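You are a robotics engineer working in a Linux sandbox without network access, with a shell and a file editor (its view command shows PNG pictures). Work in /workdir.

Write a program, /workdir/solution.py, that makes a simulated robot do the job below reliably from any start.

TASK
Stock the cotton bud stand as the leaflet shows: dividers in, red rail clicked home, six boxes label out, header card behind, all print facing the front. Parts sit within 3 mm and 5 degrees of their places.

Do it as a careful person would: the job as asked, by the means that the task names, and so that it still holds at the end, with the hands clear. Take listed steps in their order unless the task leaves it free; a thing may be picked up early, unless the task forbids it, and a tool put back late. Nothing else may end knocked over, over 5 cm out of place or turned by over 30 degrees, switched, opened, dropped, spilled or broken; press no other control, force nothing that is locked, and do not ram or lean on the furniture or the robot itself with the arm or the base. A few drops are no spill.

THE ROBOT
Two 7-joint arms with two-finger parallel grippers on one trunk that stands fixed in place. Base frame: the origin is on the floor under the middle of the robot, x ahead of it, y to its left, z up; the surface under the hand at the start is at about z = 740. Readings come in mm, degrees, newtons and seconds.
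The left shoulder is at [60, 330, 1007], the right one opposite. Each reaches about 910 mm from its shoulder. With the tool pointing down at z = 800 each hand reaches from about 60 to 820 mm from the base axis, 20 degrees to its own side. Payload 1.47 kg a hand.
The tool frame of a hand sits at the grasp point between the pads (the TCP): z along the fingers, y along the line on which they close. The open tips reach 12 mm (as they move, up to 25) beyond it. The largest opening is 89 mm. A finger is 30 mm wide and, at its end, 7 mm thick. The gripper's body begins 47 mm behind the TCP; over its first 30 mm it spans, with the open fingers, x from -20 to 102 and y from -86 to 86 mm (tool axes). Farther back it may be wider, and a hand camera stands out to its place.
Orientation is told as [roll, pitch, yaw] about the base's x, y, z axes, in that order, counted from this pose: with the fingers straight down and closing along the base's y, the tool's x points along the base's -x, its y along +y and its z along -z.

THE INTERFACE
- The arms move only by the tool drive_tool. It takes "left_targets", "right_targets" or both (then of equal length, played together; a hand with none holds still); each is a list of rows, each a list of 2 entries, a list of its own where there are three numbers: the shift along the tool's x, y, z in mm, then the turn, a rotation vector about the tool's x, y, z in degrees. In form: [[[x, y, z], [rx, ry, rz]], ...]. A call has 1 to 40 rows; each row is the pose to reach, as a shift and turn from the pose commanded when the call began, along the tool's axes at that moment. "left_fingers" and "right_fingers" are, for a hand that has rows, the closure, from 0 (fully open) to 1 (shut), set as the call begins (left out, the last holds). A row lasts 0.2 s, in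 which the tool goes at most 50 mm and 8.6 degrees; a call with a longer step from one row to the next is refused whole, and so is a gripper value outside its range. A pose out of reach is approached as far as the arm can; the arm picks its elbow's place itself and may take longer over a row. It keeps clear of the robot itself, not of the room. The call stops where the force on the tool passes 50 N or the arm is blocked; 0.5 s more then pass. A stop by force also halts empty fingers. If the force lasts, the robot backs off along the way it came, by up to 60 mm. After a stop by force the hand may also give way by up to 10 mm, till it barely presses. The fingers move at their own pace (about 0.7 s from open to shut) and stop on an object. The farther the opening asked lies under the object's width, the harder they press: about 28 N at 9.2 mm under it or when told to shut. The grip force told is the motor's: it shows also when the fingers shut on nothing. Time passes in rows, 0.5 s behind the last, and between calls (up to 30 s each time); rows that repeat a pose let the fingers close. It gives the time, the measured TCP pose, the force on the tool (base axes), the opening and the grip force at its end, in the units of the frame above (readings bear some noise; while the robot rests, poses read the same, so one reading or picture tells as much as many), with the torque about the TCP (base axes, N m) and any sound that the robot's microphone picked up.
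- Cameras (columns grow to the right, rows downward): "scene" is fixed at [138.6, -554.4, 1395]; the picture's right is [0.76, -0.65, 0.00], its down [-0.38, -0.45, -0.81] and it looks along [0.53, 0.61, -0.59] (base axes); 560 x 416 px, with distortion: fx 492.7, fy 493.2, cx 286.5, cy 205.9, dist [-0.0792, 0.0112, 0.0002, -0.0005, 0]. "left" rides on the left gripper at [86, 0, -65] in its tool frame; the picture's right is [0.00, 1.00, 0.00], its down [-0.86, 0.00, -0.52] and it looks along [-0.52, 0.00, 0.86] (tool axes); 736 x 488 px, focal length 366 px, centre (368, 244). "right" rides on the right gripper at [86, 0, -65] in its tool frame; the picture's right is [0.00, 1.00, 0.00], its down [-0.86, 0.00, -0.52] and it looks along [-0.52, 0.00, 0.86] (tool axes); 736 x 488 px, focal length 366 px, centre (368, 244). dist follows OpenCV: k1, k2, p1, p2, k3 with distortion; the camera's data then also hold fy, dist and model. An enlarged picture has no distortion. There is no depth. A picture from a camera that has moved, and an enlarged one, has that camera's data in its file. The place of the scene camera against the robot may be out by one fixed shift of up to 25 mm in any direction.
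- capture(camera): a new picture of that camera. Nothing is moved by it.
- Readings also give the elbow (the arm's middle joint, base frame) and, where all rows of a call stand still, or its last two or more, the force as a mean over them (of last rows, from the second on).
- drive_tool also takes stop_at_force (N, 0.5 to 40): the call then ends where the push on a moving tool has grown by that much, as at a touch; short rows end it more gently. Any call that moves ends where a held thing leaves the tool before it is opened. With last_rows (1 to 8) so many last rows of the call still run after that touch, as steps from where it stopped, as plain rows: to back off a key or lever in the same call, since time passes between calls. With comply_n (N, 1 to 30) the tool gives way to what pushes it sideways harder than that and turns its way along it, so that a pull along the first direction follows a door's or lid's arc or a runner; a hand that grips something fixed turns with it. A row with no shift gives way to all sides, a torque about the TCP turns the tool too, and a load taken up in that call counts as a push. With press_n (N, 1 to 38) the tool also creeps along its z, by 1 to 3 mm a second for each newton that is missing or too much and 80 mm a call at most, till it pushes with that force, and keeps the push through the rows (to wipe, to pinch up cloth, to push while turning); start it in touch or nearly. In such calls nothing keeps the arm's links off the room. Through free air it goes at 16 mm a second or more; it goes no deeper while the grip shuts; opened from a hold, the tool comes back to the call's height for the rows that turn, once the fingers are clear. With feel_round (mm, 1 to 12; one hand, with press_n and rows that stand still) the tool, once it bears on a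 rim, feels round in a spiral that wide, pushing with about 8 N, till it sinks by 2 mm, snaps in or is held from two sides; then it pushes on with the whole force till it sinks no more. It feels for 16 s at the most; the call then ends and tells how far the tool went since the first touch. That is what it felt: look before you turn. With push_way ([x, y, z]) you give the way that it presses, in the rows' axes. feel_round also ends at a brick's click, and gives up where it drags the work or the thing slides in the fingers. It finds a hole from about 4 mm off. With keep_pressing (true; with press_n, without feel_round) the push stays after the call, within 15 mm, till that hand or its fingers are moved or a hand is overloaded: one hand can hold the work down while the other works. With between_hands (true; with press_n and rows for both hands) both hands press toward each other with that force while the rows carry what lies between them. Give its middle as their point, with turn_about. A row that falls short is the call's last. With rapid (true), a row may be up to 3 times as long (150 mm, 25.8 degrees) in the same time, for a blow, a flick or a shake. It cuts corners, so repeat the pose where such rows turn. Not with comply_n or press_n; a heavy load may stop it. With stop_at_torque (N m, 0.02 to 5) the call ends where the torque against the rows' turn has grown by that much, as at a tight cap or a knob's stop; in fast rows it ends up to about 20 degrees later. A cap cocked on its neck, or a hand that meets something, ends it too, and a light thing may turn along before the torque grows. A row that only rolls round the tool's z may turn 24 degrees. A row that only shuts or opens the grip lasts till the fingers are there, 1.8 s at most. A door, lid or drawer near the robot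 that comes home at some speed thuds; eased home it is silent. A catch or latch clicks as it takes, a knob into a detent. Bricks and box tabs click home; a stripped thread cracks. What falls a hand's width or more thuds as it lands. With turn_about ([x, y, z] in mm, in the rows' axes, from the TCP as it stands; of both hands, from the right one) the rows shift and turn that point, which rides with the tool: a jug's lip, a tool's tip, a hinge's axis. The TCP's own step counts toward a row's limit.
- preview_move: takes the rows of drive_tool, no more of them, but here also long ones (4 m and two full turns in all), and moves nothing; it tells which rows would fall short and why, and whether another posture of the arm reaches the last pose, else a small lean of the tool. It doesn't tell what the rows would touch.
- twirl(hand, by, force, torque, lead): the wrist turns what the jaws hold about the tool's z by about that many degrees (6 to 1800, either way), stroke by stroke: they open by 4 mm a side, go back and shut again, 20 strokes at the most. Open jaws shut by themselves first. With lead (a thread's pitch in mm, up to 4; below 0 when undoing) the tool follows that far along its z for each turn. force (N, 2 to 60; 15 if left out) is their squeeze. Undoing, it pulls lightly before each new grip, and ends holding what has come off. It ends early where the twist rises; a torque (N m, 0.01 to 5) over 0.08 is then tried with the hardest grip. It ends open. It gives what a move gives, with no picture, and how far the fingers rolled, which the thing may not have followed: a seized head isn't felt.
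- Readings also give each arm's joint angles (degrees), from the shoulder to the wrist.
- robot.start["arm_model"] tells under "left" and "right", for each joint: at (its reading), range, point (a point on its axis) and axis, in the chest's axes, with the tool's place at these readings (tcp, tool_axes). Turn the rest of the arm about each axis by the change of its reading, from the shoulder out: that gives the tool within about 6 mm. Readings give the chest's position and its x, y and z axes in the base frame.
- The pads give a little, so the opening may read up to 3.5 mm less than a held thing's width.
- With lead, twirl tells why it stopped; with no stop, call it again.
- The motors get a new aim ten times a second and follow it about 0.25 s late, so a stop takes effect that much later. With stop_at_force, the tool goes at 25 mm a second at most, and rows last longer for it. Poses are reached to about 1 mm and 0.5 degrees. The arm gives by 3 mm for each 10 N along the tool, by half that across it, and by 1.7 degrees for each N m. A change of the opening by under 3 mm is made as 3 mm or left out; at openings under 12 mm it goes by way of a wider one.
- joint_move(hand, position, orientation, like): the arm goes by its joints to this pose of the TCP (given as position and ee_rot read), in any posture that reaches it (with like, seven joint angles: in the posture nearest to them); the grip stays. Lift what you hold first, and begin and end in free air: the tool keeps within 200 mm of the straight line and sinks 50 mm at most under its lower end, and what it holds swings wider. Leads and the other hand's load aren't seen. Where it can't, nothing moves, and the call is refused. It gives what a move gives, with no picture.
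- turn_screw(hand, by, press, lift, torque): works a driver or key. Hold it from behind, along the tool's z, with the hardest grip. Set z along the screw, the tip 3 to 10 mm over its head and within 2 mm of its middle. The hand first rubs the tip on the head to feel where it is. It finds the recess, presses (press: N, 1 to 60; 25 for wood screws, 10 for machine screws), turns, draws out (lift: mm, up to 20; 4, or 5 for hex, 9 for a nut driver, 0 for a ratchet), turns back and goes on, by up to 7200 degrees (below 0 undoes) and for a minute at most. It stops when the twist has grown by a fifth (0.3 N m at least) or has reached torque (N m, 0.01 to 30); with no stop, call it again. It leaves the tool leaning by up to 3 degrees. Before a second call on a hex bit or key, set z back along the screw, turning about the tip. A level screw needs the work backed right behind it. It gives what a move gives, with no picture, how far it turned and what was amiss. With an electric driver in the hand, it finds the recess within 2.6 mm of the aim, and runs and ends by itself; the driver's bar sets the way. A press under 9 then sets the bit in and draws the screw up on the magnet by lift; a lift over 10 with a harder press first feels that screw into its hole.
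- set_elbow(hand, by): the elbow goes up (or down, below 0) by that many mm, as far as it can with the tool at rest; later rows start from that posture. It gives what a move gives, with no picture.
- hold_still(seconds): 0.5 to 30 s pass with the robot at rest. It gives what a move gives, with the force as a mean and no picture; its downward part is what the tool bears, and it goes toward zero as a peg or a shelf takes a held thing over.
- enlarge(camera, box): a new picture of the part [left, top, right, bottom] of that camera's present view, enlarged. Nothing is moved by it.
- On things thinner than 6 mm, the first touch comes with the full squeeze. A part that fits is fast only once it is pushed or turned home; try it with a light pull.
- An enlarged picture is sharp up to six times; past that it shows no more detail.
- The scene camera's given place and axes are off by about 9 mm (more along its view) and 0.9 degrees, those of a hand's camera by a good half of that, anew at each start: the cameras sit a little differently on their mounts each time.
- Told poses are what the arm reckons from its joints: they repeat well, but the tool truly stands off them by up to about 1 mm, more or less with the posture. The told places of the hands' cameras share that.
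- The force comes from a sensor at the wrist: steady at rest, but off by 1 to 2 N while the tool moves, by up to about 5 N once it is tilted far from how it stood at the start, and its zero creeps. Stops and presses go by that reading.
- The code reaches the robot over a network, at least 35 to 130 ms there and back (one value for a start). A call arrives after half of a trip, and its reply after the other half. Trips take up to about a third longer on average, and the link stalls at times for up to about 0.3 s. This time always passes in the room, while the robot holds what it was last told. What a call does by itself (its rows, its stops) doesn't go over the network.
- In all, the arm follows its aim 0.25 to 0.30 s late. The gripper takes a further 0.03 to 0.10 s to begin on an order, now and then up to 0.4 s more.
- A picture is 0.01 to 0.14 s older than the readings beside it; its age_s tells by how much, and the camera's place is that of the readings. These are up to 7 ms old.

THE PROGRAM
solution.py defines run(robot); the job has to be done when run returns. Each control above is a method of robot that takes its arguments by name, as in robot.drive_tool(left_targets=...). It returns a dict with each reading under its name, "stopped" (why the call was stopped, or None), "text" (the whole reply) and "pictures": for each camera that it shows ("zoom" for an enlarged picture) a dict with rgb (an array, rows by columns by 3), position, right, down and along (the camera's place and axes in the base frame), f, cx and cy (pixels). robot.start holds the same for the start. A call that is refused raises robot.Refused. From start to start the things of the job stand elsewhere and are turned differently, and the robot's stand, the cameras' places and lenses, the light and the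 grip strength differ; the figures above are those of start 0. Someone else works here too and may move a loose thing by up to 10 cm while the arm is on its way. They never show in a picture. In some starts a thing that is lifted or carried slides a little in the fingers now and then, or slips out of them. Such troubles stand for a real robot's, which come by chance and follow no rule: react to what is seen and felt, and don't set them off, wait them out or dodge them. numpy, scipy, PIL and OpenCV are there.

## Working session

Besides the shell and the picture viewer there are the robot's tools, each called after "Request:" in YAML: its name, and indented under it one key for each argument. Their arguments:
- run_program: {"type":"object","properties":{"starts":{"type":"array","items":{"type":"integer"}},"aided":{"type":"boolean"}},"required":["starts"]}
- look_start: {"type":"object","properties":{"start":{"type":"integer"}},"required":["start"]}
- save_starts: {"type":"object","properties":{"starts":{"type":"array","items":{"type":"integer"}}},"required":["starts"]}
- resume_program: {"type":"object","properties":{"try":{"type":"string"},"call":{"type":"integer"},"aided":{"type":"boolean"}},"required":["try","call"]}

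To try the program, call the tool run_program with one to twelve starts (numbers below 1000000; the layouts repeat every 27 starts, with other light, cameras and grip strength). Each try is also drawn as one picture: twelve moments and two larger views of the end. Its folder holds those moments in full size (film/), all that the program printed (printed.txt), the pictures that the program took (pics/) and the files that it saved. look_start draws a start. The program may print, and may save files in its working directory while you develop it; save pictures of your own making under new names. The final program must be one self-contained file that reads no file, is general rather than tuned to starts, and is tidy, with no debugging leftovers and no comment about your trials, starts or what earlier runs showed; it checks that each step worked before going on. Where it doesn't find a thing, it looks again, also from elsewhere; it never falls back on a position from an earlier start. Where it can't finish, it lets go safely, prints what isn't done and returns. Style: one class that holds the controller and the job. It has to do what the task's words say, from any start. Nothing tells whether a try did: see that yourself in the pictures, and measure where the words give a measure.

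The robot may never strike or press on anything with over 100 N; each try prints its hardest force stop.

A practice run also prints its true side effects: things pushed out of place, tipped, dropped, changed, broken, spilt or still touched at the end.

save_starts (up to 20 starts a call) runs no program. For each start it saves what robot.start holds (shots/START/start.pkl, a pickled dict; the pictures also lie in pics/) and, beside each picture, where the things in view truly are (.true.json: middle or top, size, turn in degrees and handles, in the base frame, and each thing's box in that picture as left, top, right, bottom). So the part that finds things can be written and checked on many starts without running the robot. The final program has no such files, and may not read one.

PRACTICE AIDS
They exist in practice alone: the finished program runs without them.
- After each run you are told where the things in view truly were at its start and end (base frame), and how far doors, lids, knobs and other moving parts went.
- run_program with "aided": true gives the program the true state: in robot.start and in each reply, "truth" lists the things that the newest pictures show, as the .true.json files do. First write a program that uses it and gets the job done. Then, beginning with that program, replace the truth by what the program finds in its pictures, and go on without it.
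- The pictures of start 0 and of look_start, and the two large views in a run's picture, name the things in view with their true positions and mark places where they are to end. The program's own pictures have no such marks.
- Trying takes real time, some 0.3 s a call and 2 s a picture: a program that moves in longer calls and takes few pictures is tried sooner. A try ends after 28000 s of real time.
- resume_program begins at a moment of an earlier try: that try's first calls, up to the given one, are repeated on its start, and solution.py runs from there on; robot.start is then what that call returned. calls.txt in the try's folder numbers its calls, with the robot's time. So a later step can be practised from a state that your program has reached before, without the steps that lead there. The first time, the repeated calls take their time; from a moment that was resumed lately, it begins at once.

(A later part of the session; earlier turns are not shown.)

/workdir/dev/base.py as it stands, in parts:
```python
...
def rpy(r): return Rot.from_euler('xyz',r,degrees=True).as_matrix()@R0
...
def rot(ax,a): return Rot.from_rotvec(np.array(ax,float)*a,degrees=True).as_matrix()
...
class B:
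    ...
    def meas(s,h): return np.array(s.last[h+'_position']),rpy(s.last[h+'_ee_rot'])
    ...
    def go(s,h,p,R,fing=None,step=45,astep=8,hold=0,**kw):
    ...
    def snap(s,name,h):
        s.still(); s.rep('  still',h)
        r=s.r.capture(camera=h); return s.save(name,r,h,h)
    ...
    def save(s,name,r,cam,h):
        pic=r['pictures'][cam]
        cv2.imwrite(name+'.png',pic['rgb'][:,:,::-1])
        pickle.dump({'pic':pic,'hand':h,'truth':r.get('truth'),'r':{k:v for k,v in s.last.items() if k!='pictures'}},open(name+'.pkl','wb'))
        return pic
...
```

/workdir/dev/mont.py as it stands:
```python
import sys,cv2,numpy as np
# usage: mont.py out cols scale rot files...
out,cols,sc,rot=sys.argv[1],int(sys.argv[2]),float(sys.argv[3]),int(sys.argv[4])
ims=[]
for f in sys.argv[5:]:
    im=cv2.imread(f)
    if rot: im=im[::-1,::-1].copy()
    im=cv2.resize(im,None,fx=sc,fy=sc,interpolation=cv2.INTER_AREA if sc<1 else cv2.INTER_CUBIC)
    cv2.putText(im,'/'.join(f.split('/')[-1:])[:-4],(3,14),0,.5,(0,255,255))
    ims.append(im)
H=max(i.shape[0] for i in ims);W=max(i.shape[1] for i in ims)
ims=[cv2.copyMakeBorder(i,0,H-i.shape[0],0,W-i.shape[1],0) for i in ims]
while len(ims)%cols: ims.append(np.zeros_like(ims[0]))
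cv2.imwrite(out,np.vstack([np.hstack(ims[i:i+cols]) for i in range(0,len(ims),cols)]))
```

View /workdir/m.png

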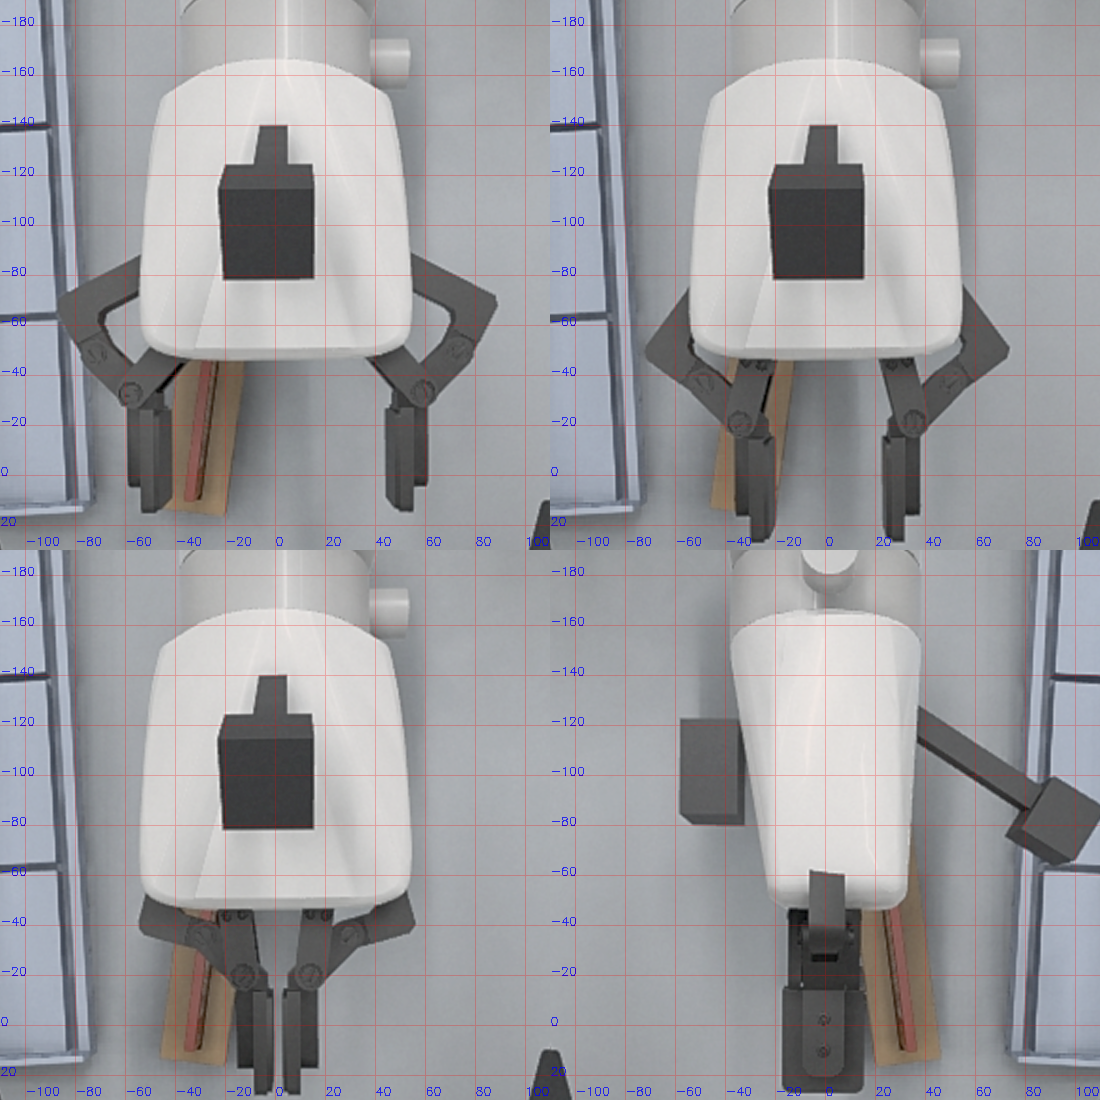

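```bash
cd /workdir
cat dev/base.py > solution.py; cat >> solution.py <<'E'
def tr(r,*names):
    for t in r['truth']:
        if any(n in t['name'] for n in names): print('    ',t['name'],t['centre'],t['yaw'],t['tilt'],t['foot_top_z'])
def run(robot):
    b=B(robot)
    b.go('left',[560,450,1020],rpy([0,0,163]),fing=1)
    Q=rot([0,0,1],-17);c=np.array([643,544,0]);R=rpy([0,0,163])
    b.go('left',c+Q@[0,-16,1000],R);b.snap('c0','left')
    b.go('left',c+Q@[0,-16,950],R)
    for y in (-10,-8,-6,-4,-2,0,3,6,9,12):
        b.go('left',c+Q@[0,y,950],R,stop_at_force=5,hold=2)
        if y in (0,6,12) or b.last['stopped']:
            r=robot.capture(camera='left');b.save(f'c{y}',r,'left','left');tr(r,'card','lane')
        if b.last['stopped']:break
    b.go('left',c+Q@[0,-16,950],R);b.go('left',c+Q@[0,-16,1020],R)
    r=robot.capture(camera='left');tr(r,'card','lane')
    Q=rot([0,0,1],-3);c=np.array([619,-329,0]);R=rpy([0,0,-183])
    b.go('right',[500,-300,1000],rpy([0,0,-90]),fing=1)
    b.go('right',c+Q@[30,-16,950],R);b.snap('e0','right')
    b.go('right',c+Q@[30,-16,865],R)
    for y in (-10,-8,-6,-4,-2,0,3,6,9,12):
        b.go('right',c+Q@[30,y,865],R,stop_at_force=5,hold=2)
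        if y in (0,6,12) or b.last['stopped']:
            r=robot.capture(camera='right');b.save(f'e{y}',r,'right','right');tr(r,'divider')
        if b.last['stopped']:break
    b.go('right',c+Q@[30,-16,865],R);b.go('right',c+Q@[30,-16,900],R,fing=.7)
    b.go('right',c+Q@[30,0,900],R);b.go('right',c+Q@[30,0,855],R,stop_at_force=5)
    b.go('right',c+Q@[30,0,855],R,fing=1,hold=3);b.snap('h0','right')
    b.go('right',c+Q@[30,0,950],R);b.snap('h1','right')
    b.go('right',c+Q@[-10,20,950],R);b.snap('h2','right')
E
```

```text
(no output)
```

Request:
run_program:
  starts: [0]
  aided: true

```text
start 0: the program ran to its end; ended at 61 s after 52 calls; force stops 0; side effects: bs divider1 is still touched; picture: runs/009_start0/film.png
truly, at the start (base frame, mm): cotton bud stand middle [636.0, 111.0, 780.0], turned -93.0 degrees; lane divider middle [631.0, 505.0, 798.0], turned -17.0 degrees; lane divider middle [619.0, -329.0, 798.0], turned -3.0 degrees; header card middle [643.0, 544.0, 841.0], turned -17.0 degrees; new bud box middle [482.0, 357.0, 778.0], turned -167.0 degrees; new bud box middle [593.0, 369.0, 778.0], turned 103.0 degrees; new bud box middle [668.0, 378.0, 778.0], turned -84.0 degrees; new bud box middle [518.0, -187.0, 778.0], turned -27.0 degrees; new bud box middle [630.0, -175.0, 778.0], turned 98.0 degrees; new bud box middle [814.0, -159.0, 778.0], turned -120.0 degrees; price rail middle [463.0, 114.0, 761.0], turned -82.0 degrees; rail rest middle [463.0, 114.0, 747.0], turned -82.0 degrees
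truly, at the end (base frame, mm): cotton bud stand middle [636.0, 111.0, 780.0], turned -93.0 degrees; lane divider middle [631.0, 505.0, 798.0], turned -17.0 degrees; lane divider middle [580.0, -307.0, 893.0], turned -3.0 degrees; header card middle [643.0, 543.0, 841.0], turned -17.0 degrees; new bud box middle [482.0, 357.0, 778.0], turned -167.0 degrees; new bud box middle [593.0, 369.0, 778.0], turned 103.0 degrees; new bud box middle [668.0, 378.0, 778.0], turned -84.0 degrees; new bud box middle [518.0, -187.0, 778.0], turned -27.0 degrees; new bud box middle [630.0, -175.0, 778.0], turned 98.0 degrees; new bud box middle [814.0, -159.0, 778.0], turned -120.0 degrees; price rail middle [463.0, 114.0, 761.0], turned -82.0 degrees; divider rest middle [619.0, -328.0, 755.0], turned -3.0 degrees; wild fig tester middle [605.0, -425.0, 792.0], turned -78.0 degrees; olive leaf tester middle [690.0, -435.0, 792.0], turned -110.0 degrees; almond tester middle [520.0, -435.0, 792.0], turned -10.0 degrees; card rest middle [637.0, 524.0, 755.0], turned -17.0 degrees
[]
     lane divider [631.0, 505.0, 798.0] -17.0 0 [746.0, 851.0]
     lane divider [619.0, -317.0, 802.0] -2.0 11 [750.0, 854.0]
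     divider rest [619.0, -326.0, 759.0] -2.0 9 [740.0, 778.0]
go [ 649.4 -321.6  865. ] right 44.6 [649.2, -321.5, 865.3] [0.0, 0.0, 176.9] None q [18.9, 30.3, -21.8, 95.2, 12.9, 57.0, -4.2] F [-0.1, -0.5, 0.3] [0.02, 0.02, 0.01] w 0.0 21.4 []
go [ 649.6 -318.6  865. ] right 45.9 [649.7, -319.3, 865.3] [0.0, 0.0, 176.9] None q [19.0, 30.4, -21.7, 95.0, 12.9, 57.1, -3.9] F [0.0, -0.4, 0.3] [0.01, 0.02, 0.0] w 0.0 21.6 []
     lane divider [631.0, 505.0, 798.0] -17.0 0 [746.0, 851.0]
     lane divider [620.0, -314.0, 802.0] -2.0 14 [751.0, 854.0]
     divider rest [619.0, -325.0, 760.0] -2.0 12 [740.0, 780.0]
go [ 648.1 -346.5  865. ] right 47.7 [648.1, -345.6, 865.2] [0.0, 0.0, 176.9] None q [16.8, 30.2, -22.1, 95.4, 13.0, 56.9, -6.6] F [0.3, 0.0, -0.1] [0.0, 0.05, 0.0] w 0.0 21.8 []
go [ 648.1 -346.5  900. ] right 49.9 [648.2, -346.9, 900.0] [0.0, -0.1, 176.9] None q [16.8, 27.8, -22.5, 93.0, 11.7, 61.6, -5.9] F [0.1, 0.2, -0.2] [-0.03, 0.03, 0.0] w 26.9 0.1 []
go [ 649.  -330.6  900. ] right 50.8 [648.5, -330.9, 899.6] [0.1, -0.1, 176.9] None q [18.0, 27.8, -22.1, 93.0, 11.4, 61.5, -4.1] F [0.4, -0.4, 0.2] [0.05, 0.06, 0.0] w 26.9 0.1 []
go [ 649.  -330.6  855. ] right 53.2 [648.7, -331.0, 855.3] [0.0, 0.0, 176.9] None q [17.3, 30.8, -20.9, 95.9, 12.8, 55.6, -5.1] F [-0.1, -0.4, -0.1] [0.04, -0.01, 0.0] w 26.9 0.0 []
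go [ 649.  -330.6  855. ] right 55.1 [649.0, -330.3, 854.6] [0.0, 0.0, 176.9] None q [17.3, 31.0, -20.9, 95.9, 12.8, 55.6, -5.0] F [-0.2, -0.1, -0.1] [0.02, -0.03, 0.0] w 4.1 25.7 []
  still right 56.2 [649.0, -330.3, 854.6] [0.0, 0.0, 176.9] None q [17.3, 31.0, -20.9, 95.9, 12.8, 55.6, -5.0] F [-0.2, 0.0, 0.0] [0.0, -0.04, 0.0] w 4.1 25.4 []
go [ 649.  -330.6  950. ] right 57.7 [649.0, -331.1, 950.4] [0.0, -0.1, 176.9] None q [17.3, 25.3, -21.8, 88.0, 9.8, 68.7, -3.0] F [0.7, 0.0, -0.6] [-0.02, 0.08, 0.0] w 4.1 25.8 []
  still right 58.8 [649.1, -331.0, 950.0] [0.0, 0.0, 176.9] None q [17.3, 25.3, -21.8, 88.0, 9.8, 68.6, -3.0] F [0.3, -0.1, -0.7] [0.0, 0.03, 0.0] w 4.1 25.5 []
go [ 610.1 -308.5  950. ] right 59.9 [609.4, -308.8, 949.1] [0.1, 0.0, 176.9] None q [21.3, 17.1, -21.7, 99.5, 6.8, 64.7, 0.7] F [-0.7, -0.1, -0.6] [0.0, -0.09, 0.0] w 4.1 25.9 []
  still right 61.0 [610.1, -308.7, 949.4] [0.0, 0.0, 176.9] None q [21.3, 17.3, -21.7, 99.2, 6.9, 64.9, 0.6] F [0.0, 0.2, -0.3] [-0.03, -0.01, 0.0] w 4.1 25.9 []
```

```bash
cd /workdir; cd runs/009_start0;  python3 ../../dev/mont.py ../../m.png 2 1 0 c0.png c12.png h1.png h2.png; sed 's/ q \[[^]]*\]//' printed.txt | head -44 | cut -c1-150 | grep -v "619.0, -329"
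```

```text
go [ 560.  450. 1020.] left 4.8 [560.4, 450.0, 1020.3] [0.0, -0.1, 163.0] None F [-0.1, 0.0, 0.3] [0.01, -0.02, 0.0] w 0.0 23.1 []
go [ 638.3  528.7 1000. ] left 6.1 [639.0, 528.4, 1000.1] [0.1, -0.3, 162.8] None F [0.3, -0.2, 0.3] [0.02, 0.02, 0.0] w 0.0 22.6 []
  still left 7.3 [638.6, 528.5, 1000.4] [0.0, -0.1, 162.8] None F [-0.1, 0.1, -0.1] [-0.01, -0.02, 0.01] w 0.0 22.7 []
go [638.3 528.7 950. ] left 8.5 [638.6, 528.8, 952.2] [-0.2, 0.0, 162.8] None F [-1.7, 0.3, 3.9] [0.05, -0.03, 0.0] w 0.0 23.0 []
go [640.1 534.4 950. ] left 9.9 [640.3, 534.6, 952.1] [-0.2, 0.0, 162.9] None F [-0.5, 0.2, 3.3] [0.03, 0.0, 0.01] w 0.0 22.7 []
go [640.7 536.3 950. ] left 11.1 [641.0, 536.0, 952.1] [-0.2, 0.0, 162.8] None F [-0.7, 0.0, 3.5] [0.04, 0.01, 0.0] w 0.0 22.8 []
go [641.2 538.3 950. ] left 12.4 [641.5, 537.2, 952.3] [-0.2, 0.0, 162.8] None F [-0.6, -0.7, 4.0] [0.01, 0.0, 0.01] w 0.0 22.5 []
go [641.8 540.2 950. ] left 13.7 [641.9, 539.5, 952.4] [-0.2, 0.0, 162.8] None F [-1.1, -0.6, 4.2] [0.02, -0.02, 0.0] w 0.0 22.7 []
go [642.4 542.1 950. ] left 15.0 [642.9, 541.6, 952.4] [-0.2, 0.0, 162.8] None F [-1.0, -0.4, 3.5] [0.02, 0.03, 0.02] w 0.0 22.4 []
go [643. 544. 950.] left 16.2 [643.6, 543.7, 952.3] [-0.2, 0.0, 162.8] None F [-1.6, -0.3, 3.6] [0.01, -0.03, 0.02] w 0.0 22.2 []
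     lane divider [632.0, 508.0, 801.0] -17.0 3 [748.0, 853.0]
     header card [646.0, 551.0, 841.0] -17.0 4 [746.0, 936.0]
     card rest [637.0, 525.0, 756.0] -17.0 2 [740.0, 773.0]
go [643.9 546.9 950. ] left 17.7 [644.2, 546.0, 952.8] [-0.2, 0.0, 162.8] None F [-0.6, -0.6, 3.8] [0.03, -0.03, 0.01] w 0.0 22.1 []
go [644.8 549.7 950. ] left 19.0 [645.2, 549.4, 952.4] [-0.2, 0.0, 162.7] None F [-0.3, -0.6, 3.7] [0.01, -0.02, 0.0] w 0.0 23.3 []
     lane divider [633.0, 510.0, 802.0] -17.0 5 [750.0, 855.0]
     header card [647.0, 554.0, 842.0] -17.0 6 [747.0, 936.0]
     card rest [637.0, 525.0, 757.0] -17.0 4 [740.0, 775.0]
go [645.6 552.6 950. ] left 20.4 [646.0, 551.7, 952.4] [-0.2, 0.0, 162.8] None F [-0.5, -0.5, 3.6] [0.02, -0.02, 0.02] w 0.0 22.7 []
go [646.5 555.5 950. ] left 21.7 [647.0, 554.9, 952.3] [-0.2, 0.0, 162.8] None F [0.0, -0.7, 3.2] [0.04, -0.01, 0.0] w 0.0 22.9 []
     lane divider [633.0, 511.0, 804.0] -17.0 6 [751.0, 856.0]
     header card [648.0, 557.0, 842.0] -17.0 7 [747.0, 936.0]
     card rest [638.0, 526.0, 759.0] -17.0 6 [740.0, 777.0]
go [638.3 528.7 950. ] left 22.7 [639.6, 528.6, 952.1] [-0.2, 0.1, 162.8] None F [0.5, 0.4, 3.0] [-0.03, 0.01, 0.02] w 0.0 22.9 []
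go [ 638.3  528.7 1020. ] left 24.0 [638.1, 527.8, 1020.8] [-0.1, -0.1, 162.8] None F [-0.1, 0.0, 0.3] [0.0, -0.01, 0.0] w 0.0 22.8 []
     lane divider [631.0, 505.0, 799.0] -17.0 1 [746.0, 851.0]
     header card [643.0, 543.0, 841.0] -17.0 1 [746.0, 936.0]
     card rest [637.0, 524.0, 755.0] -17.0 0 [740.0, 770.0]
go [ 500. -300. 1000.] right 27.2 [500.2, -299.7, 1000.2] [0.0, -0.2, -90.1] None F [-0.3, 0.0, 0.3] [0.0, -0.04, 0.01] w 0.0 21.9 []
go [ 648.1 -346.5  950. ] right 30.4 [647.7, -346.7, 949.4] [0.0, 0.2, 176.8] None F [-0.2, 0.1, -0.3] [-0.02, -0.02, -0.01] w 0.0 21.6 []
  still right 31.5 [647.6, -346.6, 949.6] [0.0, 0.3, 176.9] None F [-0.2, 0.2, 0.0] [-0.03, -0.02, -0.01] w 0.0 21.8 []
go [ 648.1 -346.5  865. ] right 32.8 [648.2, -346.3, 865.9] [0.0, 0.0, 176.9] None F [0.3, 0.4, 0.6] [-0.06, 0.04, 0.01] w 0.0 21.5 []
go [ 648.4 -340.6  865. ] right 34.1 [648.2, -340.6, 865.1] [0.0, 0.0, 176.9] None F [0.2, -0.4, -0.1] [-0.02, 0.0, 0.01] w 0.0 21.5 []
go [ 648.5 -338.6  865. ] right 35.4 [648.7, -338.6, 865.3] [0.0, -0.1, 176.9] None F [-0.3, -0.4, 0.1] [0.0, -0.02, 0.0] w 0.0 21.4 []
go [ 648.6 -336.6  865. ] right 36.6 [648.5, -337.3, 865.0] [0.0, 0.0, 176.9] None F [0.0, -0.7, 0.2] [0.04, -0.02, 0.0] w 0.0 21.4 []
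go [ 648.7 -334.6  865. ] right 37.9 [648.1, -334.6, 865.1] [0.0, 0.0, 176.9] None F [0.2, -0.7, 0.3] [0.03, 0.0, 0.0] w 0.0 21.7 []
go [ 648.9 -332.6  865. ] right 39.2 [648.8, -332.5, 865.0] [0.0, 0.0, 176.9] None F [-0.2, -0.3, 0.3] [-0.02, -0.03, 0.01] w 0.0 21.5 []
go [ 649.  -330.6  865. ] right 40.5 [648.8, -331.1, 865.3] [0.0, 0.0, 176.9] None F [0.2, -0.6, 0.0] [0.02, 0.0, 0.0] w 0.0 20.7 []
     lane divider [631.0, 505.0, 798.0] -17.0 0 [746.0, 851.0]
     lane divider [619.0, -321.0, 801.0] -2.0 8 [748.0, 853.0]
```

View /workdir/m.png

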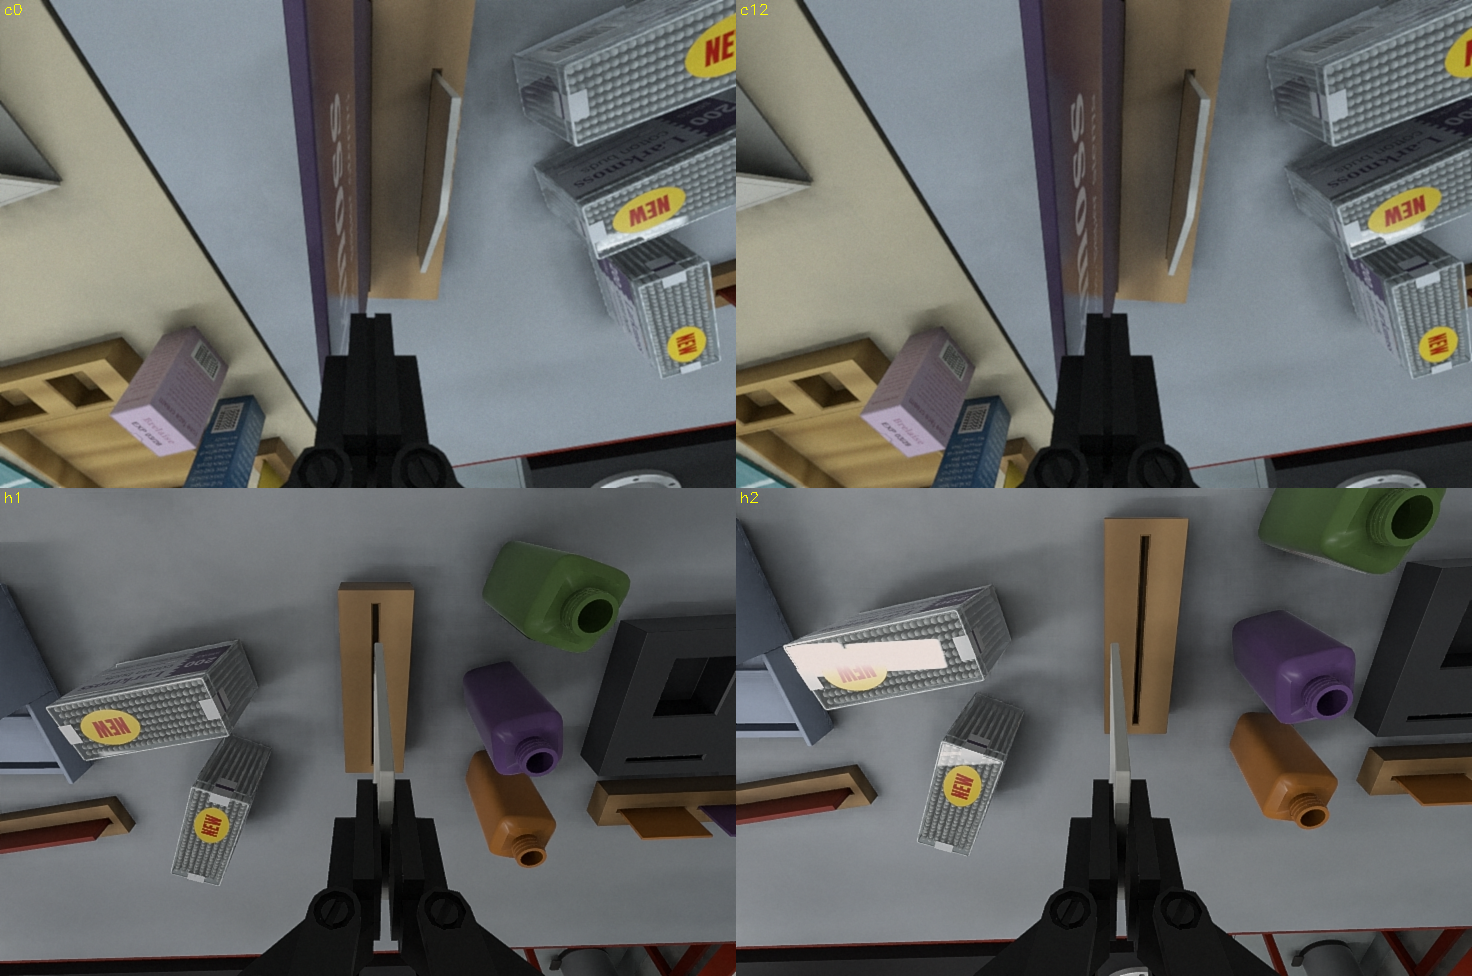

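```bash
cd /workdir
cat dev/base.py > solution.py; cat >> solution.py <<'E'
def run(robot):
    b=B(robot);b.rep=lambda *a:None
    def truth(h): return robot.capture(camera=h)['truth']
    def near(T,p):
        c=[t for t in T if t['name']=='new bud box'];return min(c,key=lambda t:np.linalg.norm(np.array(t['centre'])-p))
    for h,sg in(('left',1),('right',-1)):
        b.go(h,[450,330*sg,1030],rpy([0,0,90*sg]))
    for h,sg in(('left',1),('right',-1)):
        b.go(h,[560,260*sg,1030],rpy([0,0,180]))
        T=truth(h)
        bx=[t for t in T if t['name']=='new bud box' and np.hypot(t['centre'][0]-60,t['centre'][1]-330*sg)<660 and t['centre'][1]*sg>100]
        for t in bx*2:
            c=np.array(t['centre']);y=t['yaw']%180+90;R=rpy([0,0,y])
            b.go(h,[c[0],c[1],930],R,fing=.3)
            t2=near(truth(h),c)
            if np.linalg.norm(np.array(t2['centre'])-c)>4:
                print('MOVED',b.last['time_s'],t['centre'],t['yaw'],t2['centre'],t2['yaw'],t2['tilt'])
                if t2['tilt']>5: continue
                c=np.array(t2['centre']);y=t2['yaw']%180+90;R=rpy([0,0,y]);b.go(h,[c[0],c[1],930],R)
            b.go(h,[c[0],c[1],822],R)
            b.go(h,[c[0],c[1],822],R,fing=.6,hold=3);w0=(b.last[h+'_grip_width'],b.last[h+'_grip_force'])
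            out=[]
            for p in([c[0],c[1],960],[450,100*sg,960],[c[0],c[1],960]):
                b.go(h,p,R,step=30)
                if b.last['stopped'] or len(b.last['text'].split('\n'))>19 or p[0]!=450 or abs(b.last[h+'_grip_width']-w0[0])>1:
                    u=near(truth(h),b.meas(h)[0]);d=R.T@(np.array(u['centre'])-b.meas(h)[0])
                    out.append((b.last['time_s'],d.round().tolist(),u['tilt'],b.last[h+'_grip_width'],b.last[h+'_wrist_force'][2]))
                if b.last['stopped']: print('STOP',b.last[h+'_position'],u,[l for l in b.last['text'].split('\n') if not l.startswith(('left','right','chest','time'))]);break
            print(h,w0,out)
            if not b.last['stopped']: b.go(h,[c[0],c[1],835],R);b.go(h,[c[0],c[1],822],R,stop_at_force=4)
            b.go(h,b.cmd[h][0],R,fing=.3,hold=2);b.go(h,[c[0],c[1],960],R)
        b.go(h,[400,330*sg,1030],rpy([0,0,180]))
E
```

```text
(no output)
```

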